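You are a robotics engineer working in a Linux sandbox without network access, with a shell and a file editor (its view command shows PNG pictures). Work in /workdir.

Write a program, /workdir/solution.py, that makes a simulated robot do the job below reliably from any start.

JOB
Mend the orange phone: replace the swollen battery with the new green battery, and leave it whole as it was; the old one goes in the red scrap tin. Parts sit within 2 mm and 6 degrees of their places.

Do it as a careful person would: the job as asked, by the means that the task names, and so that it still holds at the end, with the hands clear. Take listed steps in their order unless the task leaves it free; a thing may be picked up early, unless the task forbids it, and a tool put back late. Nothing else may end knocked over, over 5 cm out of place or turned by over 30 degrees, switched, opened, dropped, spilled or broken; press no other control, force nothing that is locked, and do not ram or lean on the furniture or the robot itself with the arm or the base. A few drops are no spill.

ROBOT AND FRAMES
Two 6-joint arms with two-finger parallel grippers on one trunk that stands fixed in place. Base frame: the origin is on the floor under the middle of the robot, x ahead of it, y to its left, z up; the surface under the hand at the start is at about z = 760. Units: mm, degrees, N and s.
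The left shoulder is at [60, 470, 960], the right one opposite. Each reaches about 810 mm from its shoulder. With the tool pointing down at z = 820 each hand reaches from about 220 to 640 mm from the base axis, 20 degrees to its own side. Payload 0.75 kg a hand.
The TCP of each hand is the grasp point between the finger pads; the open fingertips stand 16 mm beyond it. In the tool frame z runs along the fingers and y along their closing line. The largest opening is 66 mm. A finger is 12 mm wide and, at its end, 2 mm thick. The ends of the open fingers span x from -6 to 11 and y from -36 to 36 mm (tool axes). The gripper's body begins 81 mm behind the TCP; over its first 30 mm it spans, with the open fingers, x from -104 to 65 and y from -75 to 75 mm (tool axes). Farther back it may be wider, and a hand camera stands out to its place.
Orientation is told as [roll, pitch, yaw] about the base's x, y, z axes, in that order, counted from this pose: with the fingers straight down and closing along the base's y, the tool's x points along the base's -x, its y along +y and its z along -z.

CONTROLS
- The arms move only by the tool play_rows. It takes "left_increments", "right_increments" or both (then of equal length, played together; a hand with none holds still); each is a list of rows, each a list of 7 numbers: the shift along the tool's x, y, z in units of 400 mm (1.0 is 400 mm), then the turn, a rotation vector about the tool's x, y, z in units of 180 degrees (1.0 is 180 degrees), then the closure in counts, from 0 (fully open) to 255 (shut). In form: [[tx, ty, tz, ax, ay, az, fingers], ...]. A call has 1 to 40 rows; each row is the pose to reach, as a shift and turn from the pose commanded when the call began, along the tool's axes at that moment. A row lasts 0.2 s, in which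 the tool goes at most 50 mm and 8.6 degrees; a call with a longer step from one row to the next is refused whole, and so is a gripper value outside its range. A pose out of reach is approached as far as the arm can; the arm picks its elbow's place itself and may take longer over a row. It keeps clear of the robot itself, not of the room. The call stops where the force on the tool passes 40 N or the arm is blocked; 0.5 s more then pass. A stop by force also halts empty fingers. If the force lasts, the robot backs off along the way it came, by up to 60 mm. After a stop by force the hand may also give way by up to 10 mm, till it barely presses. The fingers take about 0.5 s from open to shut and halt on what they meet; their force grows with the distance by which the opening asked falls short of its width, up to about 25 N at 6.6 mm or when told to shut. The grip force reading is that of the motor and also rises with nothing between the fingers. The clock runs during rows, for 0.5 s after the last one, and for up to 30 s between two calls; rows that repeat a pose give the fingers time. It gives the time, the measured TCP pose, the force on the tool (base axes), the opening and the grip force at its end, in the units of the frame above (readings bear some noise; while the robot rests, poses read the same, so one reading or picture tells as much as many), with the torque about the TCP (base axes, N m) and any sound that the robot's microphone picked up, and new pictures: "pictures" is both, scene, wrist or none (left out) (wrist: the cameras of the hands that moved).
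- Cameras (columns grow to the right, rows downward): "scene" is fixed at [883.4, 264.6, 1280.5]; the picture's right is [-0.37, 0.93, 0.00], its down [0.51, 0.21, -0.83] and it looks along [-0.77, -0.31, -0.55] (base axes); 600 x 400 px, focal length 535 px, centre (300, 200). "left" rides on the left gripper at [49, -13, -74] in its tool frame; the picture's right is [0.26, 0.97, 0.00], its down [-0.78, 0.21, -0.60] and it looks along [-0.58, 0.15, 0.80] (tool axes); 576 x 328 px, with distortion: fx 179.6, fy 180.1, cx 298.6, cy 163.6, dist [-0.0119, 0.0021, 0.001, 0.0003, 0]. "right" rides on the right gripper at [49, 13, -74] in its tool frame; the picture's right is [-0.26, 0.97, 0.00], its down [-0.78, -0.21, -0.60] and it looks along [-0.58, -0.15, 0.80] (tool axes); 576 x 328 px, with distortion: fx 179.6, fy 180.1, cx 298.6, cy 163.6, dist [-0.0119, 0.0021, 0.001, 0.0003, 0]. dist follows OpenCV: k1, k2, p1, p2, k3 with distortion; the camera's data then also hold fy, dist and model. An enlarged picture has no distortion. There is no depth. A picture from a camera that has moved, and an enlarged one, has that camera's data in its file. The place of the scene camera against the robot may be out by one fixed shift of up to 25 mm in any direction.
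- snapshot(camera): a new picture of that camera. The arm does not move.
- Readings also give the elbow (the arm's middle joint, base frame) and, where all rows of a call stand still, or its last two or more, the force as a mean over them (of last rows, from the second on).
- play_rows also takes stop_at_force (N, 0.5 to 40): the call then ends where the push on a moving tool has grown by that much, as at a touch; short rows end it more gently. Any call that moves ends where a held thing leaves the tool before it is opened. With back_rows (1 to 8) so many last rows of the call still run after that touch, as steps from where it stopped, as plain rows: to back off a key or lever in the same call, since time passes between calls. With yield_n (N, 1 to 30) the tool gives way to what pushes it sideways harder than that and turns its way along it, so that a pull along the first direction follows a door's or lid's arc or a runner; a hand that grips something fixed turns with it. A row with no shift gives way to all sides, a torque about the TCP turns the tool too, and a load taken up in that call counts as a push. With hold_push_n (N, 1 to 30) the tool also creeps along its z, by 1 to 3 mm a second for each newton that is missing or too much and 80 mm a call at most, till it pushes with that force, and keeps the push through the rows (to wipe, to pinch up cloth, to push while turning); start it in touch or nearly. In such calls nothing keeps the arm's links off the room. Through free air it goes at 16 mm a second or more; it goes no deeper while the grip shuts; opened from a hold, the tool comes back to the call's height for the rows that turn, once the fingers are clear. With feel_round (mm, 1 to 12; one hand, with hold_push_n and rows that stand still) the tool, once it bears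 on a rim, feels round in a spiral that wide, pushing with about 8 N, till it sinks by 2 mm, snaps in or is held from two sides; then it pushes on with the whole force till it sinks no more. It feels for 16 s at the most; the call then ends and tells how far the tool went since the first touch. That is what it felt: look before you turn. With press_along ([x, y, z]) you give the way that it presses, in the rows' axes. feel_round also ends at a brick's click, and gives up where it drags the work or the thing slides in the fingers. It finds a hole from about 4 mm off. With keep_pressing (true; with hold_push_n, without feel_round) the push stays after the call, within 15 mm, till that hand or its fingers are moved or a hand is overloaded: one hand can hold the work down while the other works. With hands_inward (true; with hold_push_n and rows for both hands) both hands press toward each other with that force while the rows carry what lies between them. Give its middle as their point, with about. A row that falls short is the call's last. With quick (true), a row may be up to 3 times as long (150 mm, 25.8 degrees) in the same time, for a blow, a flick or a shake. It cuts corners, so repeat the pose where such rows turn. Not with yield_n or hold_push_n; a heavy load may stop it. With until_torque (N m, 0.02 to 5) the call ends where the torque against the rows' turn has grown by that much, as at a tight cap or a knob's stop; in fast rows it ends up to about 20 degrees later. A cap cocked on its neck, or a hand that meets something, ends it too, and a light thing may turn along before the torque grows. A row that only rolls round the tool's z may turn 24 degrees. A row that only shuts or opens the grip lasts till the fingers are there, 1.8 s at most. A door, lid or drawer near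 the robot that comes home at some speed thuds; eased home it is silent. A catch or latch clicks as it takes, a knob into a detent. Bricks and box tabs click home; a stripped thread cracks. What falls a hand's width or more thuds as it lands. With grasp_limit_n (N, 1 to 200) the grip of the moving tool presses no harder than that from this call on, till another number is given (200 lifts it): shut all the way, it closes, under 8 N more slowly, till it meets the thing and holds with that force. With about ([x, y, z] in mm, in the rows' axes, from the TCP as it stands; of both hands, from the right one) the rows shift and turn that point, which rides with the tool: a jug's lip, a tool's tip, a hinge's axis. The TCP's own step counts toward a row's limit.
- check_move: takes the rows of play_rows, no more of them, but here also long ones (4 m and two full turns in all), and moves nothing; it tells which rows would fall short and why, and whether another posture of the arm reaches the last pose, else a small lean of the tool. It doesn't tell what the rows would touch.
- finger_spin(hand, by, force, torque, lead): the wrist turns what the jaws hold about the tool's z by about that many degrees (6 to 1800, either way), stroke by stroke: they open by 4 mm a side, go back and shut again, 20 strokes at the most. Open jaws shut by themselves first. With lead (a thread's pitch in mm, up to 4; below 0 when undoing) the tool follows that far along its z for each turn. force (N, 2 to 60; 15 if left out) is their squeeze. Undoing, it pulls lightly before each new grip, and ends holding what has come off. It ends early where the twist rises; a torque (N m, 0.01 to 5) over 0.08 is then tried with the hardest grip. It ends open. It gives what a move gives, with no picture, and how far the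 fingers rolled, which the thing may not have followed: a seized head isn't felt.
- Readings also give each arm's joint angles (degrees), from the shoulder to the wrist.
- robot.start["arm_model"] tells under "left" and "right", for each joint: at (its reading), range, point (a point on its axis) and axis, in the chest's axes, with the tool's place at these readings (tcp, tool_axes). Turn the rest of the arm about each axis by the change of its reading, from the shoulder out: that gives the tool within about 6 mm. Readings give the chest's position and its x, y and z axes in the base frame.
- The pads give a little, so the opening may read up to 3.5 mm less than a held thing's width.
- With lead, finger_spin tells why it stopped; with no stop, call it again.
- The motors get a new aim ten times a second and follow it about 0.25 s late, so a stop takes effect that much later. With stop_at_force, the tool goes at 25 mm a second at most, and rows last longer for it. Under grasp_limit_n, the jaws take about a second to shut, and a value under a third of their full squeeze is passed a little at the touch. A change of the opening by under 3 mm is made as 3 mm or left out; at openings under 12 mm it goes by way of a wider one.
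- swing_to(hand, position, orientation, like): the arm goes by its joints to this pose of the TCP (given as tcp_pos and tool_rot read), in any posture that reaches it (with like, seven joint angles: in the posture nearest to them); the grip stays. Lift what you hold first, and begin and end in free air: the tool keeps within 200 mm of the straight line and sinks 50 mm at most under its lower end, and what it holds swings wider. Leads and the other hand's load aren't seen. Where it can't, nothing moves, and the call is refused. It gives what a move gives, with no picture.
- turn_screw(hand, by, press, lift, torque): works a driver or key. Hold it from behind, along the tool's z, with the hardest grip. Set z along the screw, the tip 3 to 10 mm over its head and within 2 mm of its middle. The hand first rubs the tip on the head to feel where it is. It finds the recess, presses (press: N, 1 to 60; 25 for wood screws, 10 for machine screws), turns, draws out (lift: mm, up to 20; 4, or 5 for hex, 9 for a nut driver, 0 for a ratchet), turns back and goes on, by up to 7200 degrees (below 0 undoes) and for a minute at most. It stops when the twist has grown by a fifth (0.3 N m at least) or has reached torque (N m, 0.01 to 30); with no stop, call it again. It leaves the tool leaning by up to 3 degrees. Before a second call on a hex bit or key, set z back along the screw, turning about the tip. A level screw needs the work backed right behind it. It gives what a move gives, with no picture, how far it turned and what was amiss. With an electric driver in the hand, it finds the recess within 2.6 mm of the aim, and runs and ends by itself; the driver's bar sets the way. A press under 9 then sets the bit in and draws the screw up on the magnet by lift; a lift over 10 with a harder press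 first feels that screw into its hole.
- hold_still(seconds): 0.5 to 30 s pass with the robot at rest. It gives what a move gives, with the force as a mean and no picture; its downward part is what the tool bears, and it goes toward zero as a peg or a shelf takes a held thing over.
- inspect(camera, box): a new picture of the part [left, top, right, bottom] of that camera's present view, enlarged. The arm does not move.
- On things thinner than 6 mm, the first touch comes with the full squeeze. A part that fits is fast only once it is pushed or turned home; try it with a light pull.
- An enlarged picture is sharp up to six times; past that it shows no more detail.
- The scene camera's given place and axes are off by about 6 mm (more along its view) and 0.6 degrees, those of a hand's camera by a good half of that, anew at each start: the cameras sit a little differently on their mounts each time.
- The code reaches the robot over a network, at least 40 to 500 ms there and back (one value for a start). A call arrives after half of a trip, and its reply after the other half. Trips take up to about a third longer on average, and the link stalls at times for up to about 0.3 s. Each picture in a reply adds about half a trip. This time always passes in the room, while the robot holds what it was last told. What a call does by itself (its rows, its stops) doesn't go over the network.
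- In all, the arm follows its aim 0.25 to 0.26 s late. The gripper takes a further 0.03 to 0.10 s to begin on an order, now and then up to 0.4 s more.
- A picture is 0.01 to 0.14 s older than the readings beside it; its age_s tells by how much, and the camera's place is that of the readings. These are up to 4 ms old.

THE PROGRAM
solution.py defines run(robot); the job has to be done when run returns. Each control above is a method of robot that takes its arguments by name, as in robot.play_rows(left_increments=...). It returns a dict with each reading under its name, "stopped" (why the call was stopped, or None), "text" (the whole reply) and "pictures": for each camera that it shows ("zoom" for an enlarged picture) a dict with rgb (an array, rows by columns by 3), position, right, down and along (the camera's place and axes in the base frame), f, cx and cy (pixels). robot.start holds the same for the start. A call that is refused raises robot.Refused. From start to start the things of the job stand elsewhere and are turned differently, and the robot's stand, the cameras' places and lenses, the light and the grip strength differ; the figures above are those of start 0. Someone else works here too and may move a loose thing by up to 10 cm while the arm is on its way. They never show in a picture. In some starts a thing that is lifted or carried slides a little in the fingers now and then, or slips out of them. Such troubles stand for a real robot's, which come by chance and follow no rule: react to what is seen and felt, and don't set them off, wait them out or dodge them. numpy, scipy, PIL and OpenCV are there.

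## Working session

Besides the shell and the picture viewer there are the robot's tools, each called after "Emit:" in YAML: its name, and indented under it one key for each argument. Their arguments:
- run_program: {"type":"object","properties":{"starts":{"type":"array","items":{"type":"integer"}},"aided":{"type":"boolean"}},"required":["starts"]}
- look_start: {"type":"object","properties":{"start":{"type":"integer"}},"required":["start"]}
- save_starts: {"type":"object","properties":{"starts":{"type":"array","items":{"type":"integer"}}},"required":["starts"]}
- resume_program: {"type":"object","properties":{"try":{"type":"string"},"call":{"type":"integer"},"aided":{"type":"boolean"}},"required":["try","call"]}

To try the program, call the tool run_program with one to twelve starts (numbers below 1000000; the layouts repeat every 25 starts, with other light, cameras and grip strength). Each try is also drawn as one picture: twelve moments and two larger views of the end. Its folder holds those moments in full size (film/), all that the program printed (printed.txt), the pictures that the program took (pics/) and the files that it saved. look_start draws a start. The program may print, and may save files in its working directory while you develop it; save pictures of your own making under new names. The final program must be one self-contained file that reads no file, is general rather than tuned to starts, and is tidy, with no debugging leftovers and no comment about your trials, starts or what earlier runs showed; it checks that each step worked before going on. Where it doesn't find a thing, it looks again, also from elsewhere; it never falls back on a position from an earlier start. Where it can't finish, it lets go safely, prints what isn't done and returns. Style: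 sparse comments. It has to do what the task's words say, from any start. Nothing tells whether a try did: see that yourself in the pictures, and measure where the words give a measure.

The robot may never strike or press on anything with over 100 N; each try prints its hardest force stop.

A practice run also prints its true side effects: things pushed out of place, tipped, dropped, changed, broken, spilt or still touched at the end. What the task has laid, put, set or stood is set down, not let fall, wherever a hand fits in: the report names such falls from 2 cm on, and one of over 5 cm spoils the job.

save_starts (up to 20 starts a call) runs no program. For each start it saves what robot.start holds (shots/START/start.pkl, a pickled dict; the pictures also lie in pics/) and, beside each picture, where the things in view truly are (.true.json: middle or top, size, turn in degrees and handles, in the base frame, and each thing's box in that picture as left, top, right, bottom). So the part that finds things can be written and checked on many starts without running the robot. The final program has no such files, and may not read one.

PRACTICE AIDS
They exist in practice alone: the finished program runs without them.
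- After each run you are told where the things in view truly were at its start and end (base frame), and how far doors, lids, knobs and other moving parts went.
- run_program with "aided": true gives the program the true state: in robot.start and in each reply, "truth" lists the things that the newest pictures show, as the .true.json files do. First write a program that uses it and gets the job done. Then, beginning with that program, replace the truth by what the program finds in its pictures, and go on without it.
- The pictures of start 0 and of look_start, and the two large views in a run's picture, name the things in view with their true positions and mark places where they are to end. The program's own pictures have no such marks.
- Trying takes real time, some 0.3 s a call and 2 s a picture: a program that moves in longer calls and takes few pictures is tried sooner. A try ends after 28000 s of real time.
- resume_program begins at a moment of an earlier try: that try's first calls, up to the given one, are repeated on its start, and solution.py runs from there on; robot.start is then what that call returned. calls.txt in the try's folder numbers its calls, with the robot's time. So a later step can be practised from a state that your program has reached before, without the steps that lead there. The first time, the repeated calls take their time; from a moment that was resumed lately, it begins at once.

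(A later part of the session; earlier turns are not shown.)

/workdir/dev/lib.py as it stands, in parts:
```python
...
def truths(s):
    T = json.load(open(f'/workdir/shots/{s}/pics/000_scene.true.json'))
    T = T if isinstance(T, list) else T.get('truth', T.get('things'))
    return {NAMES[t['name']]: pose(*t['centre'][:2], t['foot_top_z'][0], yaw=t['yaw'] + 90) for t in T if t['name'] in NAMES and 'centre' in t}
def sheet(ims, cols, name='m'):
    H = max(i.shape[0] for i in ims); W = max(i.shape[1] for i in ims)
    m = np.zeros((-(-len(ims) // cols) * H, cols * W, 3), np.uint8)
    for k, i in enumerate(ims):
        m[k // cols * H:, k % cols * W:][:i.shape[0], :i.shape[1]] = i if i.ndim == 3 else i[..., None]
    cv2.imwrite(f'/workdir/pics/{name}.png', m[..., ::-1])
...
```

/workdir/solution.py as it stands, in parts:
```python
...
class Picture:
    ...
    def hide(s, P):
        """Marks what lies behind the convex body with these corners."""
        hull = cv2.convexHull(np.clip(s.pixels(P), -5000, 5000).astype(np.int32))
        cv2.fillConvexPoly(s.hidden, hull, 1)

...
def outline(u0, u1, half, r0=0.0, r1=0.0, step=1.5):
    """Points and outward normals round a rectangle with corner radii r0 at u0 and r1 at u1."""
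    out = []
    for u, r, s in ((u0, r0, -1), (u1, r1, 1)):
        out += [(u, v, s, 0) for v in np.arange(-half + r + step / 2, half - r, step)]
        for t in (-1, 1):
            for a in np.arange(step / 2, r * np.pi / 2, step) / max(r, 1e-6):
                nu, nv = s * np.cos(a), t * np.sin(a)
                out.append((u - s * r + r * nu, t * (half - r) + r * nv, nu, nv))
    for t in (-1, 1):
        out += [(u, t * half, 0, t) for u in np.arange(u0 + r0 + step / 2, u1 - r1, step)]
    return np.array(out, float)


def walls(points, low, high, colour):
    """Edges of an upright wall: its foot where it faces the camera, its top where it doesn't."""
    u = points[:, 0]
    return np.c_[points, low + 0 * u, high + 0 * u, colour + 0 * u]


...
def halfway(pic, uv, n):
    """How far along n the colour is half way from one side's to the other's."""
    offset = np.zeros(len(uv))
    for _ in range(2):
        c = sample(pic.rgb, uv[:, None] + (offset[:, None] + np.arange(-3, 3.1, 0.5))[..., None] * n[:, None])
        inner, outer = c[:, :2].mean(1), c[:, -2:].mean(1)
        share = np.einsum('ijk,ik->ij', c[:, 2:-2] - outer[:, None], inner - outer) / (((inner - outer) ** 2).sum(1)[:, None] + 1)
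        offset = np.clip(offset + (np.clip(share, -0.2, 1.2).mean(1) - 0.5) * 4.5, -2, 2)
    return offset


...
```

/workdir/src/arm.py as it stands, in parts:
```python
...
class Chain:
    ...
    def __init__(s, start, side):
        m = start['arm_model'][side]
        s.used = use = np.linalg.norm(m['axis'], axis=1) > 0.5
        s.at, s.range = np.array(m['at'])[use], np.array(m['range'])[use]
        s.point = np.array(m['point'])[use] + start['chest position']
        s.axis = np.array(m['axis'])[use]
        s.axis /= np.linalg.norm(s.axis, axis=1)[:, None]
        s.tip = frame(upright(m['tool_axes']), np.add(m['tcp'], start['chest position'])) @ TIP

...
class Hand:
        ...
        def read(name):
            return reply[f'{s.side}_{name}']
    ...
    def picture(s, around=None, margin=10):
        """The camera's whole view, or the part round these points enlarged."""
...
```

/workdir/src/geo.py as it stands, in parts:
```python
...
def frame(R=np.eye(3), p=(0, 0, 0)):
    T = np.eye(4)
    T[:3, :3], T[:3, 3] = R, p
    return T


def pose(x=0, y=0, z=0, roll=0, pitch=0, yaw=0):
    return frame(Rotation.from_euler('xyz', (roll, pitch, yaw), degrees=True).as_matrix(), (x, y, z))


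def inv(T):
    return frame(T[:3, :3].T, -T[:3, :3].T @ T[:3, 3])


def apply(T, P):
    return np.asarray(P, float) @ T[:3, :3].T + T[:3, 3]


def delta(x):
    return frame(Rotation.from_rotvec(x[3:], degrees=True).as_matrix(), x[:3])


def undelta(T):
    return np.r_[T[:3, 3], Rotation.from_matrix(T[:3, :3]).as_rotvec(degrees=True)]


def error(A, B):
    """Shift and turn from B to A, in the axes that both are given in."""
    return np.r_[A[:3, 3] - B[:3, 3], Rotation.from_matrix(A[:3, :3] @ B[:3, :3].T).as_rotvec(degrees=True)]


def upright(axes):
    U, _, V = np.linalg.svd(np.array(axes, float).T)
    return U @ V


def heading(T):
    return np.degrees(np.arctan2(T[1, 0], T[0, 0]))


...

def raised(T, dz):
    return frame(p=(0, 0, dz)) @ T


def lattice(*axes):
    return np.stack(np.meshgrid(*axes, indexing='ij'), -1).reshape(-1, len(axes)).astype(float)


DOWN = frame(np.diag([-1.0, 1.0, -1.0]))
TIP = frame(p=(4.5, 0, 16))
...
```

View /workdir/pics/m.png

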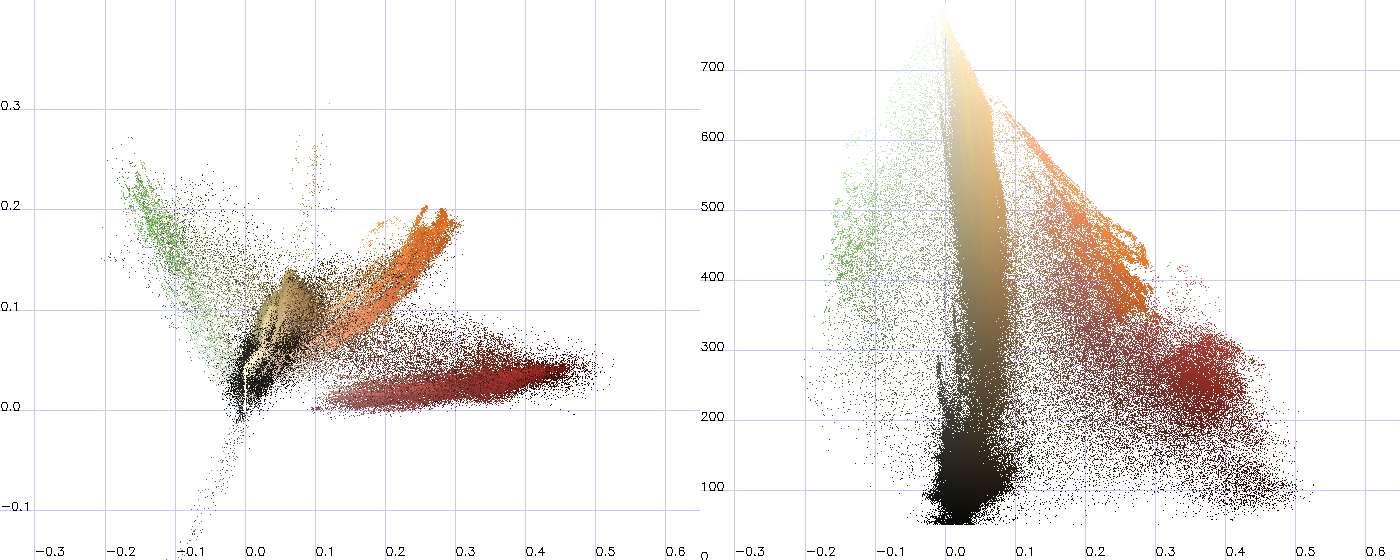

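```bash
cd /workdir && cp src/see.py src/see_old.txt && cat > src/see.py <<'E'

ORANGE, RED, GREEN, GREY, DARK = range(5)
CELL = 2.0


def rise(x, low, high):
    return np.clip((x - low) / (high - low), 0, 1)


def sample(image, uv, outside=None):
    flat = uv.reshape(len(uv), -1, 2).astype(np.float32)
    border = dict(borderMode=cv2.BORDER_REPLICATE) if outside is None else dict(borderValue=outside)
    return cv2.remap(image, flat, None, cv2.INTER_LINEAR, **border).reshape(uv.shape[:-1] + image.shape[2:])


class Picture:
    """For each colour, a picture holds how likely a pixel has it and a shade that falls at its edges."""

    def __init__(s, data, place=None):
        s.data = data
        s.rgb = data['rgb'].astype(np.float32)
        s.place = frame(upright([data['right'], data['down'], data['along']]), data['position']) if place is None else place
        s.hidden = np.zeros(s.rgb.shape[:2], np.float32)
        r, g, b = cv2.split(cv2.GaussianBlur(s.rgb, (0, 0), 0.8))
        total = r + g + b + 30
        redness, yellowness = (r - g) / total, (g - b) / total
        warm = rise(redness - 0.45 * yellowness, 0.055, 0.085)
        hue = rise(yellowness / np.maximum(redness, 0.01), 0.2, 0.35)
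        lit = rise(total / np.percentile(total, 80), 0.3, 0.5)
        s.likely = [warm * hue, warm * (1 - hue), rise(-redness, 0.015, 0.05),
                    lit * rise(np.abs(redness) + yellowness, 0.11, 0.07), 1 - lit]
        around = cv2.GaussianBlur(total, (0, 0), 4) + 30
        shade = 6 * (r - g) / around
        s.shades = [shade, shade, -shade, 10 * (b - 0.55 * r) / around, -np.sqrt(total / 100)]

    def pixels(s, P):
        d = s.data
        C = apply(inv(s.place), P)
        x, y = (C[..., i] / np.maximum(C[..., 2], 1) for i in (0, 1))
        if 'dist' in d:
            k1, k2, p1, p2, k3 = d['dist']
            r = np.minimum(x * x + y * y, 5)
            k = 1 + r * (k1 + r * (k2 + r * k3))
            x, y = x * k + 2 * p1 * x * y + p2 * (r + 2 * x * x), y * k + p1 * (r + 2 * y * y) + 2 * p2 * x * y
        return np.stack([d['cx'] - 0.5 + d['f'] * x, d['cy'] - 0.5 + d.get('fy', d['f']) * y], -1)

    def hide(s, P):
        """Marks what lies behind the convex body with these corners."""
        hull = cv2.convexHull(np.clip(s.pixels(P), -5000, 5000).astype(np.int32))
        cv2.fillConvexPoly(s.hidden, hull, 1)

    def shows(s, uv):
        return sample(s.hidden, uv, outside=1) < 0.01


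def outline(u0, u1, half, r0=0.0, r1=0.0, step=1.5):
    """Points and outward normals round a rectangle with corner radii r0 at u0 and r1 at u1."""
    out = []
    for u, r, s in ((u0, r0, -1), (u1, r1, 1)):
        out += [(u, v, s, 0) for v in np.arange(-half + r + step / 2, half - r, step)]
        for t in (-1, 1):
            for a in np.arange(step / 2, r * np.pi / 2, step) / max(r, 1e-6):
                nu, nv = s * np.cos(a), t * np.sin(a)
                out.append((u - s * r + r * nu, t * (half - r) + r * nv, nu, nv))
    for t in (-1, 1):
        out += [(u, t * half, 0, t) for u in np.arange(u0 + r0 + step / 2, u1 - r1, step)]
    return np.array(out, float)


def walls(points, low, high, colour):
    """Edges of an upright wall: its foot where it faces the camera, its top where it doesn't."""
    u = points[:, 0]
    return np.c_[points, low + 0 * u, high + 0 * u, colour + 0 * u]


def prism(*parts):
    E = np.vstack(parts)

    def edges(eye):
        near = ((eye[:2] - E[:, :2]) * E[:, 2:4]).sum(1) > 0
        N = np.c_[E[:, 2:4], np.zeros(len(E))]
        return np.c_[E[:, :2], np.where(near, E[:, 4], E[:, 5])], N, np.cross(N, (0, 0, 1.0)), E[:, 6].astype(int)
    return edges


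def finger_edges(opening):
    P, N, D = [], [], []
    for s in (-1, 1):
        y = s * opening / 2
        for start, along, normal in (((5, y, 0), (-10, 0, 0), (0, 0, 1)),
                                     ((-5, y, 0), (-3.7, s * 0.95, -12), (-1, 0, 0.3)),
                                     ((5, y + s * 1.7, 0), (2.44, s * 5.2, -12), (0, s, 0.65))):
            P.append(start + np.linspace(0.12, 0.88, 16)[:, None] * along)
            N.append(np.tile(normal, (16, 1)))
            D.append(np.tile(along, (16, 1)) / 12)
    return lambda eye: (np.vstack(P), np.vstack(N).astype(float), np.vstack(D), np.full(96, DARK))


def finger_corners(opening, side, depths=(0, 75)):
    return np.array([(x, side * (opening / 2 + y), 0.5 - d) for d in depths
                     for x in (-5.5 - 0.31 * d, 5.5 + 0.2 * d) for y in (0.08 * d - 0.5, 2.2 + 0.43 * d)])


def area(u0, u1, half, weight):
    P = lattice(np.arange(u0 + 0.5, u1), np.arange(0.5 - half, half))
    return np.c_[P, np.full(len(P), weight / len(P))]


def ring(u0, u1, half, weight):
    P = np.vstack([outline(u0 - d, u1 + d, half + d, step=1)[:, :2] for d in range(2, 9)])
    return np.c_[P, np.full(len(P), -weight / len(P))]


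def patch(u0, u1, half, weight=1.0):
    """Weighted points that favour a colour inside a rectangle and its absence round it."""
    return np.vstack([area(u0, u1, half, weight), ring(u0, u1, half, weight)])


def between(u, low, high):
    return (u > low) & (u < high)


class Kind:
    """A thing's box, its patches of colour, its edges, and the spot of other colour that tells its ends apart."""

    def __init__(s, u0, u1, half, top, patches=None, edges=None, spot=None, face=None):
        s.low, s.high = np.array([u0, -half, 0.0]), np.array([u1, half, top])
        s.top, s.width = top, 2 * half
        s.corners = lattice(*zip(s.low - 0.7, s.high + 0.7))
        s.rim = np.c_[outline(u0, u1, half, step=12)[:, :2]]
        s.rim = np.vstack([np.c_[s.rim, 0 * s.rim[:, 0]], lattice((u0, u1), (-half, half), (0,))])
        s.patches, s.edges, s.spot, s.face = patches, edges, spot, face or top


def kinds():
    whole = outline(-56, 56, 24, 9, 9)
    cap, door = outline(26.3, 56, 24, 0, 9), outline(-56, 25.8, 24, 9, 0)
    lens = walls(outline(39.4, 48.6, 4.6, 4.6, 4.6) * (1, 1, -1, -1), 14.1, 14.1, ORANGE)
    body = whole[whole[:, 0] < 24]
    label = outline(-26.5, 22.4, 17)

    def skirt(points, top):
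        return np.where(between(points[:, 0], -42, -18), top, top - 5)

    def battery(colour):
        edges = prism(walls(label, np.where(label[:, 2] > 0, 5.2, 0), 5.2, colour))
        return Kind(-26.5, 26.5, 17, 5.2, {colour: patch(-26.5, 22.4, 17, 1.25)}, edges, (-2, -19, 3, 9))

    return (
        Kind(-56, 56, 24, 14, {ORANGE: patch(-56, 56, 24)},
             prism(walls(whole, np.where(whole[:, 0] > 26, 6.5, skirt(whole, 14)), 14, ORANGE), lens), (0, 44, 3, 3)),
        Kind(-56, 56, 24, 14, {ORANGE: patch(26, 56, 24, 0.6), DARK: np.vstack([area(-54, -38, 22, 0.4), ring(-56, 56, 24, 0.4)])},
             prism(walls(cap, np.where(cap[:, 2] < 0, 14, 6.5), 14, ORANGE), lens,
                   walls(body, 0, np.where(between(body[:, 0], -27, 7), 6.5, 9), DARK)), face=12),
        Kind(-56, 25.8, 24, 5, {ORANGE: patch(-56, 25.8, 24)}, prism(walls(door, skirt(door, 5), 5, ORANGE)), (-15, -45, 3, 6)),
        battery(GREEN), battery(GREY),
        Kind(-55, 55, 45, 22, {RED: patch(-55, 55, 45)}, face=11),
        Kind(-40, 40, 30, 16))


SHUT, OPEN, DOOR, NEW, OLD, TIN, REST = kinds()


def search(pic, kind, near, reach):
    """The level pose within reach of a place whose patches suit the picture best, and its score."""
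    span = np.arange(-reach - 80, reach + 80.1, CELL)
    P = near + lattice(span, span, (kind.face,)).reshape(len(span), -1, 3)
    uv = pic.pixels(P)
    shown = pic.shows(uv)
    maps = {c: np.where(shown, sample(pic.likely[c], uv), 0.3).astype(np.float32) for c in kind.patches}
    away = np.hypot(*np.meshgrid(span, span))
    best = -1, None
    for yaw in range(0, 180 if kind.spot or kind is TIN else 360, 5):
        score = np.where(away > reach, -9, -away / 4000)
        for colour, points in kind.patches.items():
            kernel = np.zeros((81, 81), np.float32)
            cells = np.round(points[:, :2] @ pose(yaw=yaw)[:2, :2].T / CELL + 40).astype(int)
            np.add.at(kernel, tuple(cells.T), points[:, 2])
            score += cv2.filter2D(maps[colour], -1, kernel)
        if score.max() > best[0]:
            best = score.max(), pose(*P.reshape(-1, 3)[score.argmax(), :2], near[2], yaw=yaw)
    return best


def facing(pic, T, kind):
    """The pose or the same turned end for end, whichever has the spot in its place."""
    if kind.spot is None:
        return T
    middle, u, du, dv = kind.spot
    spot = lattice(np.linspace(u - du, u + du, 9), np.linspace(-dv, dv, 9), (kind.top,))
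    shade = pic.shades[next(iter(kind.patches))]
    return min(T, T @ pose(2 * middle, yaw=180), key=lambda A: sample(shade, pic.pixels(apply(A, spot))).mean())


def normals(pic, T, P, N, D):
    uv = pic.pixels(apply(T, P))
    t = pic.pixels(apply(T, P + 0.05 * D)) - uv
    n = np.c_[t[:, 1], -t[:, 0]] / (np.linalg.norm(t, axis=1)[:, None] + 1e-9)
    return uv, n * np.sign(((pic.pixels(apply(T, P + 0.05 * N)) - uv) * n).sum(1))[:, None]


def best_shift(pic, T, edges, shifts, gap):
    """The shift that puts the strongest steps of darkness on these edges."""
    P, N, D, _ = edges(None)
    n = normals(pic, T, P, N, D)[1][:, None]
    uv = pic.pixels(apply(T, P[:, None] + shifts))
    soft = cv2.GaussianBlur(pic.shades[DARK], (0, 0), gap / 2)
    step = sample(soft, uv - gap * n) - sample(soft, uv + gap * n)
    return T @ frame(p=shifts[(np.clip(step, -1, 1) * pic.shows(uv)).sum(0).argmax()])


def halfway(pic, uv, n):
    """How far along n the colour is half way from one side's to the other's."""
    offset = np.zeros(len(uv))
    for _ in range(2):
        c = sample(pic.rgb, uv[:, None] + (offset[:, None] + np.arange(-3, 3.1, 0.5))[..., None] * n[:, None])
        inner, outer = c[:, :2].mean(1), c[:, -2:].mean(1)
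        share = np.einsum('ijk,ik->ij', c[:, 2:-2] - outer[:, None], inner - outer) / (((inner - outer) ** 2).sum(1)[:, None] + 1)
        offset = np.clip(offset + (np.clip(share, -0.2, 1.2).mean(1) - 0.5) * 4.5, -2, 2)
    return offset


def fit(pic, T, edges, radii, sigma):
    """Draws a thing's edges onto those of the picture. Gives the pose and the share of edges found."""
    prior = T
    for radius in radii:
        P, N, D, colour = edges(apply(inv(T), pic.place[:3, 3]))
        uv, n = normals(pic, T, P, N, D)
        shown = pic.shows(uv + 2 * n) & pic.shows(uv - 2 * n)
        if shown.sum() < 30:
            return T, 0.0
        s = np.arange(-radius - 1, radius + 1.01, 0.5)
        line = uv[:, None] + s[None, :, None] * n[:, None]
        profile, clear = np.zeros(line.shape[:2]), pic.shows(line)
        for c in np.unique(colour):
            profile[colour == c] = sample(pic.shades[c], line[colour == c])
        step = (profile[:, :-4] - profile[:, 4:]) * clear[:, :-4] * clear[:, 4:]
        k = np.clip(step.argmax(1), 1, step.shape[1] - 2)
        a, b, c = (step[np.arange(len(k)), k + j] for j in (-1, 0, 1))
        ok = shown & (b >= a) & (b >= c) & (b > 0.07)
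        target = (uv * n).sum(1) + s[k + 2] + halfway(pic, uv + s[k + 2, None] * n, n)
        for turn in range(5):
            at = (pic.pixels(apply(T, P)) * n).sum(1)
            J = np.stack([(pic.pixels(apply(T @ delta(e * 0.01), P)) * n).sum(1) - at for e in np.eye(6)], 1) / 0.01
            scale = max(0.5, radius / (2 + 2 * turn))
            w = ok * np.clip(b / 0.25, 0, 1) / (1 + ((target - at) / scale) ** 2) ** 2
            hold = np.diag((4 * scale / np.asarray(sigma, float)) ** 2)
            T = T @ delta(np.linalg.solve(J.T @ (J * w[:, None]) + hold, J.T @ (w * (target - at)) + hold @ undelta(inv(T) @ prior)))
    pic.last = dict(uv=uv, ok=ok, shown=shown, res=target - at, P=P, b=b)  #DEV
    return T, (ok & (np.abs(target - at) < 1.5)).sum() / shown.sum()
E
cat > /tmp/r.py <<'E'
exec(open('/workdir/dev/lib.py').read())
import time
from multiprocessing import Pool
def one(s):
    pic=Picture(start(s)['pictures']['scene']); tr=truths(s); out=f'{s:2d}'
    t=time.time()
    for n,k,z in (('phone',SHUT,760),('new',NEW,776),('tin',TIN,760)):
        sc,T=search(pic,k,np.array([420,60,z]),330); sh=0
        if k.edges:
            T,sh=fit(pic,T,k.edges,(4,3,3),(20,20,20,2,2,10)); T=facing(pic,T,k); T,sh=fit(pic,T,k.edges,(3,3),(20,20,20,2,2,10))
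        e=error(T,tr[n]); y=(heading(T)-heading(tr[n])+180)%360-180
        out+=f' | {n} sc {sc:.2f} sh {sh:.2f} e {e[0]:4.0f} {e[1]:4.0f} {e[2]:4.0f} y {y:4.0f}'
    return out+f' {time.time()-t:.1f}s'
cv2.setNumThreads(1)
print(os.cpu_count())
with Pool(4) as p: print('\n'.join(p.map(one,range(45))))
E
python3 /tmp/r.py
```

```text
2multiprocessing.pool.RemoteTraceback: 
"""
Traceback (most recent call last):
  File "/tmp/r.py", line 8, in one
    sc,T=search(pic,k,np.array([420,60,z]),330); sh=0
         ~~~~~~^^^^^^^^^^^^^^^^^^^^^^^^^^^^^^^^
  File "/workdir/src/see.py", line 178, in search
    np.add.at(kernel, tuple(cells.T), points[:, 2])
    ~~~~~~~~~^^^^^^^^^^^^^^^^^^^^^^^^^^^^^^^^^^^^^^
IndexError: index 81 is out of bounds for axis 0 with size 81
"""

The above exception was the direct cause of the following exception:

Traceback (most recent call last):
  File "/tmp/r.py", line 16, in <module>
    with Pool(4) as p: print('\n'.join(p.map(one,range(45))))
                                       ~~~~~^^^^^^^^^^^^^^^
IndexError: index 81 is out of bounds for axis 0 with size 81
```

```bash
cd /workdir && sed -i 's/np.zeros((81, 81), np.float32)/np.zeros((85, 85), np.float32)/; s/CELL + 40).astype/CELL + 42).astype/' src/see.py && sed -i 's/Pool(4)/Pool(2)/' /tmp/r.py && python3 /tmp/r.py
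```

```text
2
 0 | phone sc 0.70 sh 0.87 e   -7  -29   -8 y    1 | new sc 0.99 sh 0.97 e    3  -25    1 y    2 | tin sc 0.73 sh 0.00 e   -7  -25    0 y   92 1.3s
 1 | phone sc 0.79 sh 0.74 e   10   -7   -7 y    1 | new sc 0.95 sh 0.65 e   15   -1   -1 y   -1 | tin sc 0.85 sh 0.00 e    8   -7    0 y  -87 1.3s
 2 | phone sc 0.79 sh 0.96 e    5    8    4 y    0 | new sc 1.00 sh 0.66 e    2    6   -0 y   -1 | tin sc 0.71 sh 0.00 e   -5    4    0 y   91 1.3s
 3 | phone sc 0.69 sh 0.98 e  -18  -21  -12 y   -0 | new sc 1.00 sh 0.85 e  -14  -18  -10 y    1 | tin sc 0.93 sh 0.00 e  -11  -12    0 y   89 1.3s
 4 | phone sc 0.82 sh 0.92 e    1   -8    6 y   -0 | new sc 1.03 sh 0.96 e    2   -8    6 y   -0 | tin sc 0.75 sh 0.00 e   -4   -3    0 y   90 1.4s
 5 | phone sc 0.90 sh 0.94 e    7   -7   -8 y    1 | new sc 1.10 sh 0.91 e    6   -8  -10 y   -1 | tin sc 0.89 sh 0.00 e    9   -5    0 y  -92 1.3s
 6 | phone sc 0.83 sh 0.85 e    8  -16    9 y    0 | new sc 1.02 sh 0.76 e   -0  -21   -6 y   -1 | tin sc 0.91 sh 0.00 e   -5  -21    0 y  -91 1.3s
 7 | phone sc 0.55 sh 0.86 e    6  -21   -2 y    2 | new sc 0.93 sh 0.89 e   13  -26   -2 y    0 | tin sc 0.75 sh 0.00 e   15  -17    0 y   89 1.4s
 8 | phone sc 0.83 sh 0.96 e    1   -6   -2 y   -1 | new sc 1.01 sh 0.95 e    3   -5   -2 y    0 | tin sc 0.86 sh 0.00 e    1   -2    0 y   89 1.3s
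 9 | phone sc 0.67 sh 0.89 e   -8  -13    3 y    0 | new sc 1.01 sh 0.87 e   -4  -19   -3 y    2 | tin sc 0.84 sh 0.00 e    0  -11    0 y   90 1.4s
10 | phone sc 0.80 sh 1.00 e   -5    0    9 y   -0 | new sc 1.04 sh 0.91 e   -7   -4   -1 y    1 | tin sc 0.86 sh 0.00 e  -11    1    0 y   91 1.3s
11 | phone sc 0.76 sh 1.00 e    2   11   -1 y   -0 | new sc 1.04 sh 0.88 e   10   12  -10 y   -0 | tin sc 0.76 sh 0.00 e    3   15    0 y   91 1.3s
12 | phone sc 0.78 sh 0.98 e   -9    8   -5 y   -1 | new sc 1.01 sh 0.81 e   -7    8   -4 y   -0 | tin sc 0.82 sh 0.00 e  -10    8    0 y  -89 1.3s
13 | phone sc 0.89 sh 0.96 e  -11   -3   -9 y    0 | new sc 1.05 sh 0.98 e   -5   -4    0 y   -0 | tin sc 0.92 sh 0.00 e   -8   -2    0 y  -91 1.3s
14 | phone sc 0.72 sh 0.91 e    6    3    9 y   -0 | new sc 1.00 sh 1.00 e    6    0    9 y   -0 | tin sc 0.64 sh 0.00 e    1    0    0 y -179 1.3s
15 | phone sc 0.77 sh 0.60 e   -6   -7   -3 y    0 | new sc 1.03 sh 0.67 e   -7   -6   -2 y    0 | tin sc 0.86 sh 0.00 e    0   -9    0 y   89 1.3s
16 | phone sc 0.71 sh 0.88 e  -17    7   -6 y   -0 | new sc 0.99 sh 0.87 e  -15    5   -4 y   -2 | tin sc 0.84 sh 0.00 e  -17   10    0 y  -91 1.3s
17 | phone sc 0.71 sh 0.91 e  -25    2    0 y   -1 | new sc 1.00 sh 0.81 e  -24   -5   -9 y    2 | tin sc 0.72 sh 0.00 e  -25    3    0 y   88 1.4s
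18 | phone sc 0.61 sh 0.94 e  -13   18    5 y   -0 | new sc 1.00 sh 0.97 e  -17   22   -4 y   -1 | tin sc 0.61 sh 0.00 e   -2   14    0 y -178 1.4s
19 | phone sc 0.92 sh 0.94 e   -6  -17   -1 y    0 | new sc 1.07 sh 0.96 e   -8  -21  -12 y    1 | tin sc 0.89 sh 0.00 e   -8  -14    0 y   91 1.3s
20 | phone sc 0.88 sh 0.96 e  -14    5    1 y   -0 | new sc 1.08 sh 0.90 e  -22    1  -17 y   -0 | tin sc 0.88 sh 0.00 e  -17    6    0 y   89 1.3s
21 | phone sc 0.87 sh 0.93 e   19  -10   -9 y    0 | new sc 1.04 sh 0.75 e   20  -11   -7 y   -3 | tin sc 0.92 sh 0.00 e   21   -7    0 y   89 1.3s
22 | phone sc 0.84 sh 0.97 e    6  -14    3 y    0 | new sc 1.06 sh 0.91 e    3  -18  -13 y    1 | tin sc 0.90 sh 0.00 e    2  -12    0 y  -91 1.4s
23 | phone sc 0.74 sh 0.93 e   -2    5    1 y    0 | new sc 0.94 sh 0.85 e   -1   -1   -2 y   -3 | tin sc 0.67 sh 0.00 e  -12    6    0 y   91 1.4s
24 | phone sc 0.53 sh 0.87 e   23  -25   -4 y    2 | new sc 0.90 sh 0.88 e   30  -18   -3 y    2 | tin sc 0.74 sh 0.00 e   27  -19    0 y   90 1.4s
25 | phone sc 0.77 sh 0.93 e  -32   -6   -4 y   -0 | new sc 1.00 sh 0.93 e  -29   -7   -3 y    0 | tin sc 0.70 sh 0.00 e  -35   -3    0 y   92 1.4s
26 | phone sc 0.90 sh 0.96 e   -4   15   -1 y   -1 | new sc 1.05 sh 0.94 e  -10   12  -15 y    0 | tin sc 0.91 sh 0.00 e   -6   17    0 y  -92 1.4s
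27 | phone sc 0.81 sh 0.97 e   -8    8    7 y    0 | new sc 1.06 sh 0.91 e  -16    4   -9 y    1 | tin sc 0.86 sh 0.00 e  -13   12    0 y   91 1.3s
28 | phone sc 0.83 sh 0.97 e    9   -8   -4 y    1 | new sc 1.07 sh 0.87 e   10   -6   -6 y   -1 | tin sc 0.88 sh 0.00 e   11   -6    0 y   89 1.3s
29 | phone sc 0.92 sh 0.96 e   -6    5  -21 y   -0 | new sc 1.05 sh 0.77 e    3   12   -5 y   -0 | tin sc 0.85 sh 0.00 e    2   11    0 y   90 1.3s
30 | phone sc 0.76 sh 0.62 e  -20    0    3 y    0 | new sc 0.94 sh 0.69 e  -22   -5   -2 y    0 | tin sc 0.81 sh 0.00 e  -23   -7    0 y  -92 1.3s
31 | phone sc 0.85 sh 0.67 e   13  -12   -2 y   -1 | new sc 1.00 sh 0.67 e   12  -11   -2 y    0 | tin sc 0.94 sh 0.00 e   13  -17    0 y  -91 1.3s
32 | phone sc 0.64 sh 0.95 e   -7   26    0 y   -0 | new sc 1.01 sh 0.95 e   -7   31  -11 y   -1 | tin sc 0.71 sh 0.00 e   -7   41    0 y   89 1.3s
33 | phone sc 0.76 sh 0.97 e    2   -8   -1 y   -0 | new sc 1.04 sh 0.97 e    4   -9   -2 y    0 | tin sc 0.82 sh 0.00 e    1   -5    0 y   89 1.4s
34 | phone sc 0.86 sh 0.96 e  -10    0   -4 y    0 | new sc 1.04 sh 0.91 e   -9    1   -5 y    1 | tin sc 0.88 sh 0.00 e  -10    3    0 y   90 1.4s
35 | phone sc 0.81 sh 0.95 e   15  -40   -5 y    0 | new sc 0.91 sh 0.68 e   17  -32   -1 y  -92 | tin sc 0.86 sh 0.00 e   15  -37    0 y   91 1.3s
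36 | phone sc 0.69 sh 0.95 e   14  -13   -5 y    0 | new sc 0.99 sh 0.84 e   17  -15   -2 y    3 | tin sc 0.87 sh 0.00 e   13  -11    0 y   91 1.3s
37 | phone sc 0.71 sh 0.94 e  -13  -12    3 y    1 | new sc 1.01 sh 0.97 e  -19  -13   -7 y    0 | tin sc 0.73 sh 0.00 e  -30   -4    0 y  -89 1.3s
38 | phone sc 0.81 sh 0.95 e   -8   20    5 y    0 | new sc 1.00 sh 0.96 e  -16   12   -8 y    0 | tin sc 0.72 sh 0.00 e  -18   22    0 y  -91 1.3s
39 | phone sc 0.67 sh 0.86 e   18   -2   11 y   -0 | new sc 0.92 sh 0.46 e   24  -15   -1 y  -82 | tin sc 0.80 sh 0.00 e   23  -14    0 y   91 1.3s
40 | phone sc 0.78 sh 0.95 e   33  -17   -2 y    1 | new sc 1.01 sh 0.79 e   30  -19    1 y    1 | tin sc 0.87 sh 0.00 e   38  -13    0 y   89 1.3s
41 | phone sc 0.86 sh 0.97 e   25  -13    6 y    0 | new sc 1.03 sh 0.96 e   19  -15   -0 y    0 | tin sc 0.82 sh 0.00 e   15  -10    0 y  -91 1.3s
42 | phone sc 0.86 sh 0.95 e  -30    4  -13 y   -0 | new sc 1.07 sh 0.99 e  -22    5   -8 y    1 | tin sc 0.86 sh 0.00 e  -25    7    0 y   93 1.3s
43 | phone sc 0.86 sh 0.94 e  -10  -18   -5 y    0 | new sc 1.01 sh 0.76 e  -11  -20   -7 y   -1 | tin sc 0.83 sh 0.00 e  -10  -18    0 y  -93 1.3s
44 | phone sc 0.86 sh 0.92 e   -4   10    3 y    0 | new sc 1.06 sh 0.98 e   -1    9    6 y    0 | tin sc 0.81 sh 0.00 e   -8   14    0 y   91 1.3s
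```

```bash
cd /workdir && cat > /tmp/r2.py <<'E'
exec(open('/workdir/dev/lib.py').read())
ims=[]
for s in (7,14,18,24,35,39):
    pic=Picture(start(s)['pictures']['scene'])
    xs,ys=np.arange(280,560,1.),np.arange(-150,300,1.)
    P=np.c_[lattice(xs,ys),np.full(len(xs)*len(ys),775)].reshape(len(xs),len(ys),3)
    uv=pic.pixels(P)
    im=sample(pic.rgb,uv,outside=0).astype(np.uint8)
    cv2.putText(im,str(s),(4,14),0,0.5,(0,255,255),1); ims.append(im)
    L=[sample(x,uv,outside=0)[...,None] for x in pic.likely]
    ims.append(np.clip(L[0]*(255,140,0)+L[1]*(255,0,0)+L[2]*(0,255,0)+L[3]*(160,160,160)+L[4]*(0,0,120),0,255).astype(np.uint8))
sheet(ims,4)
E
python3 /tmp/r2.py
```

```text
(no output)
```

View /workdir/pics/m.png

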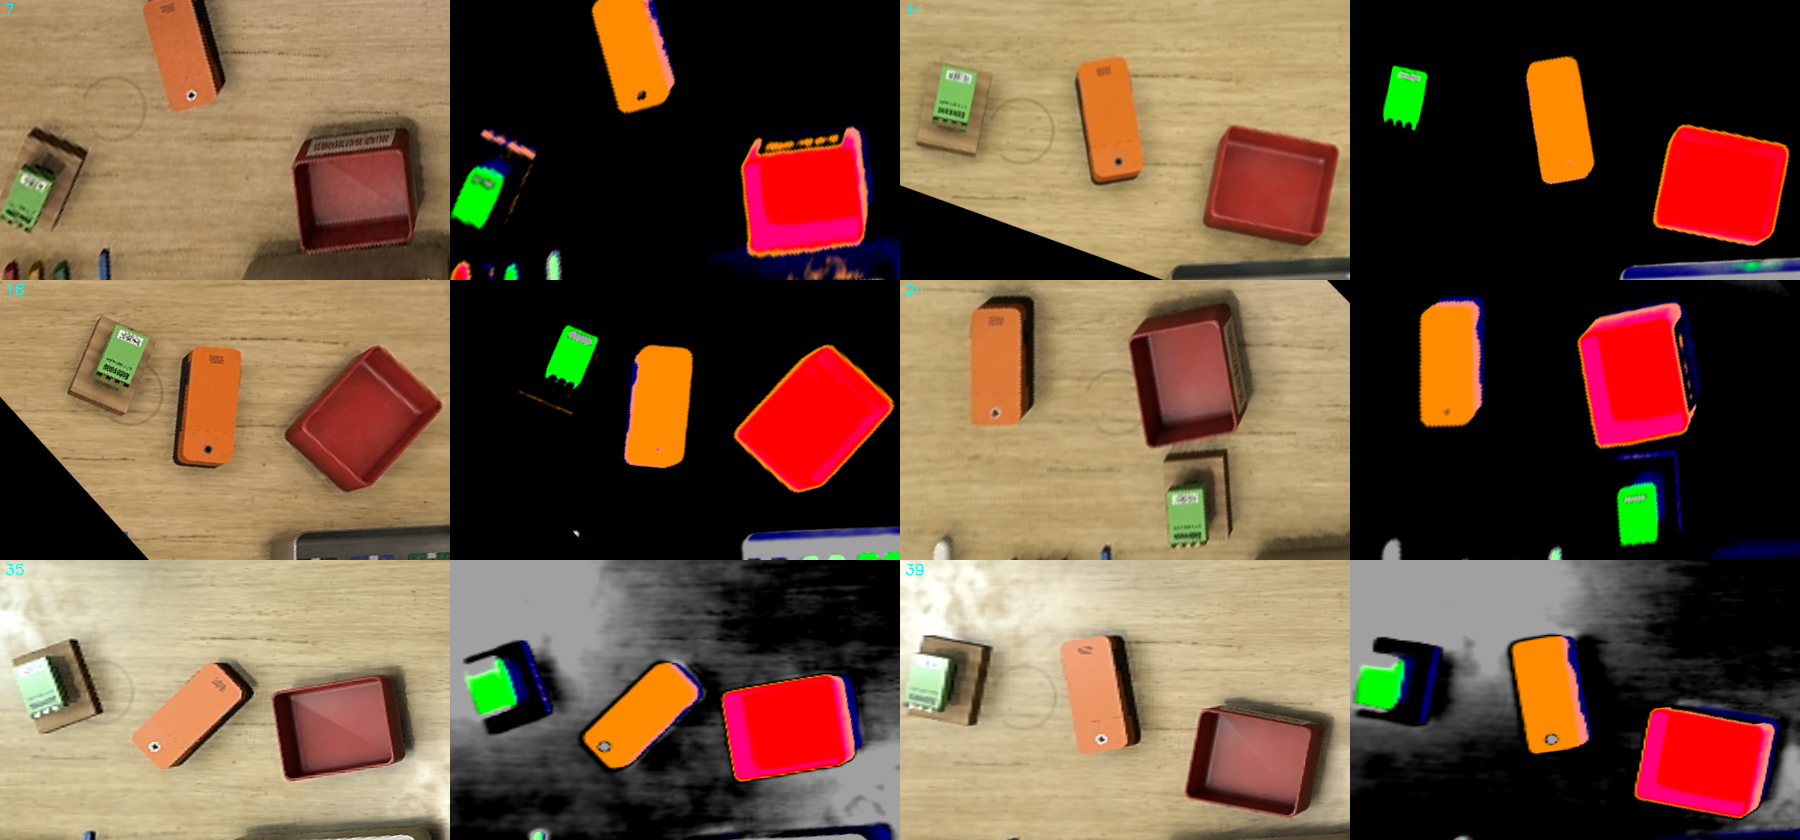

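```bash
cd /workdir && python3 - <<'E'
s=open('src/see.py').read()
s=s.replace('''        lit = rise(total / np.percentile(total, 80), 0.3, 0.5)
        s.likely = [warm * hue, warm * (1 - hue), rise(-redness, 0.015, 0.05),
                    lit * rise(np.abs(redness) + yellowness, 0.11, 0.07), 1 - lit]
''','''        light = total / np.percentile(total, 80)
        lit, bright = rise(light, 0.25, 0.4), rise(light, 0.3, 0.5)
        s.likely = [warm * hue * lit, warm * (1 - hue), rise(-redness, 0.01, 0.04) * lit,
                    bright * rise(np.abs(redness) + yellowness, 0.11, 0.07), 1 - bright]
''')
s=s.replace("for d in range(2, 9)])","for d in range(3, 10)])")
s=s.replace("{RED: patch(-55, 55, 45)}","{RED: patch(-57, 57, 47)}").replace("(85, 85)","(91, 91)").replace("CELL + 42)","CELL + 45)")
s+='''

def find(pic, kind, near, reach):
    """The pose of a thing that lies within reach of a place, or None."""
    score, T = search(pic, kind, near, reach)
    if score < 0.45 or kind.edges is None:
        return T if score >= 0.45 else None
    sigma = (20, 20, 10, 3, 3, 10)
    T = max((fit(pic, T @ pose(yaw=yaw), kind.edges, (6, 4, 3), sigma) for yaw in (0, 90)), key=lambda x: x[1])[0]
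    T, share = fit(pic, facing(pic, T, kind), kind.edges, (4, 3), sigma)
    pic.found = score, share  #DEV
    return T if share > 0.4 else None
'''
open('src/see.py','w').write(s)
E
cat > src/bench.py <<'E'

class Thing:
    """Where a thing was last seen; `within` is the hand or the thing that has it."""

    def __init__(s, name, kind, T=None, within=None):
        s.name, s.kind, s.T, s.within = name, kind, T, within

    def gap(s, P):
        """The distance of points from the thing's box, below zero inside it."""
        local = apply(inv(level(s.T)), P)
        out = np.maximum(s.kind.low - local, local - s.kind.high)
        out[..., 2] = local[..., 2] - s.kind.top
        return np.linalg.norm(np.maximum(out, 0), axis=-1) + np.minimum(out.max(-1), 0)


class Bench:
    """A map of how far each place on the bench is from its edge and from clutter."""
    XS, YS = np.arange(150, 700, CELL), np.arange(-450, 520, CELL)

    def __init__(s, pic, things):
        P = lattice(s.XS, s.YS, (BENCH,)).reshape(len(s.XS), -1, 3)
        uv = pic.pixels(P)
        rgb = cv2.medianBlur(sample(pic.rgb, uv, outside=0), 5)
        total = rgb.sum(-1) + 30
        covered = np.zeros(total.shape, np.uint8)
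        for thing in things:
            box = np.vstack([apply(thing.T, thing.kind.corners), apply(thing.T, thing.kind.corners * (1, 1, 0))])
            eye = pic.place[:3, 3]
            shade = eye + (box - eye) * ((BENCH - eye[2]) / (box[:, 2:] - eye[2]))
            cells = (shade[:, 1::-1] - (s.YS[0], s.XS[0])) / CELL
            cv2.fillConvexPoly(covered, cv2.convexHull(cells.astype(np.int32)), 1)
        covered = cv2.dilate(covered, np.ones((15, 15), np.uint8)) > 0
        beside = (cv2.dilate(covered.astype(np.uint8), np.ones((15, 15), np.uint8)) > 0) & ~covered & (total > 60)
        hue = (rgb[..., 0] - rgb[..., 1]) / total
        bare = (total > 0.66 * np.median(total[beside])) & (np.abs(hue - np.median(hue[beside])) < 0.05)
        bare = cv2.morphologyEx((bare | covered).astype(np.uint8), cv2.MORPH_OPEN, np.ones((9, 9), np.uint8))
        labels = cv2.connectedComponents(bare)[1]
        bare = labels == np.bincount(labels[covered]).argmax()
        hull = np.zeros(total.shape, np.uint8)
        cv2.fillConvexPoly(hull, cv2.convexHull(np.argwhere(bare & ~covered)[:, ::-1].astype(np.int32)), 1)
        s.room = cv2.distanceTransform(np.pad(hull * bare, 1), cv2.DIST_L2, 5)[1:-1, 1:-1] * CELL
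        s.ends = s.YS[np.flatnonzero(hull.any(0))[[0, -1]]]

    def margin(s, P):
        return sample(s.room, (P[..., 1::-1] - (s.YS[0], s.XS[0])) / CELL, outside=0)
E
python3 - <<'E'
s=open('/workdir/src/geo.py').read()
s=s.replace('''def raised(''','''def level(T):
    return pose(*T[:3, 3], yaw=heading(T))


def raised(''').replace("DOWN = frame","BENCH = 760\nDOWN = frame")
open('/workdir/src/geo.py','w').write(s)
E
cat > /tmp/r.py <<'E'
import os; os.environ['SRC']='geo see bench'
exec(open('/workdir/dev/lib.py').read())
import time
from multiprocessing import Pool
def one(s):
    pic=Picture(start(s)['pictures']['scene']); tr=truths(s); out=f'{s:2d}'
    t=time.time(); things=[]
    for n,k,z in (('phone',SHUT,760),('new',NEW,776),('tin',TIN,760)):
        T=find(pic,k,np.array([420,60,z]),330)
        if T is None: out+=f' | {n} LOST {pic.found}'; continue
        e=error(T,tr[n]); y=(heading(T)-heading(tr[n])+180)%360-180
        out+=f' | {n} sc {pic.found[0]:.2f} sh {pic.found[1]:.2f} e {e[0]:4.0f} {e[1]:4.0f} {e[2]:4.0f} y {y:4.0f}'
        things.append(Thing(n,k,T))
        if n=='new': things.append(Thing('rest',REST,raised(T,-16)))
    b=Bench(pic,things)
    P=lattice(b.XS,b.YS,(760,)).reshape(len(b.XS),-1,3)
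    im=sample(pic.rgb,pic.pixels(P),outside=0).astype(np.uint8)
    cv2.drawContours(im,cv2.findContours((b.room>0).astype(np.uint8),cv2.RETR_LIST,cv2.CHAIN_APPROX_NONE)[0],-1,(0,0,255),2)
    im=cv2.resize(im,None,fx=.62,fy=.62,interpolation=cv2.INTER_AREA)
    cv2.putText(im,str(s),(4,14),0,0.5,(0,255,255),1)
    return out+f' {time.time()-t:.1f}s',im
cv2.setNumThreads(1)
with Pool(2) as p: r=p.map(one,range(45))
import re
print('\n'.join(x[0] for x in r if 'LOST' in x[0] or any(abs(int(y))>4 for y in re.findall(r'y +(-?\d+)',x[0])[:2]) or abs(abs(int(re.findall(r'y +(-?\d+)',x[0])[2]))-90)>6 or min(map(float,re.findall(r's[ch] (\S+)',x[0])))<0.65)); sheet([x[1] for x in r],6)
E
python3 /tmp/r.py
```

```text
 2 | phone sc 0.89 sh 0.96 e    5    8    3 y    0 | new sc 1.10 sh 0.58 e    5   10   -1 y  -91 | tin sc 1.10 sh 0.58 e   -3    4    0 y   91 1.4s
15 | phone sc 0.91 sh 0.75 e   -5   -6   -2 y   -1 | new sc 1.10 sh 0.64 e   -8   -5   -1 y    0 | tin sc 1.10 sh 0.64 e   -2  -11    0 y   89 1.4s
```

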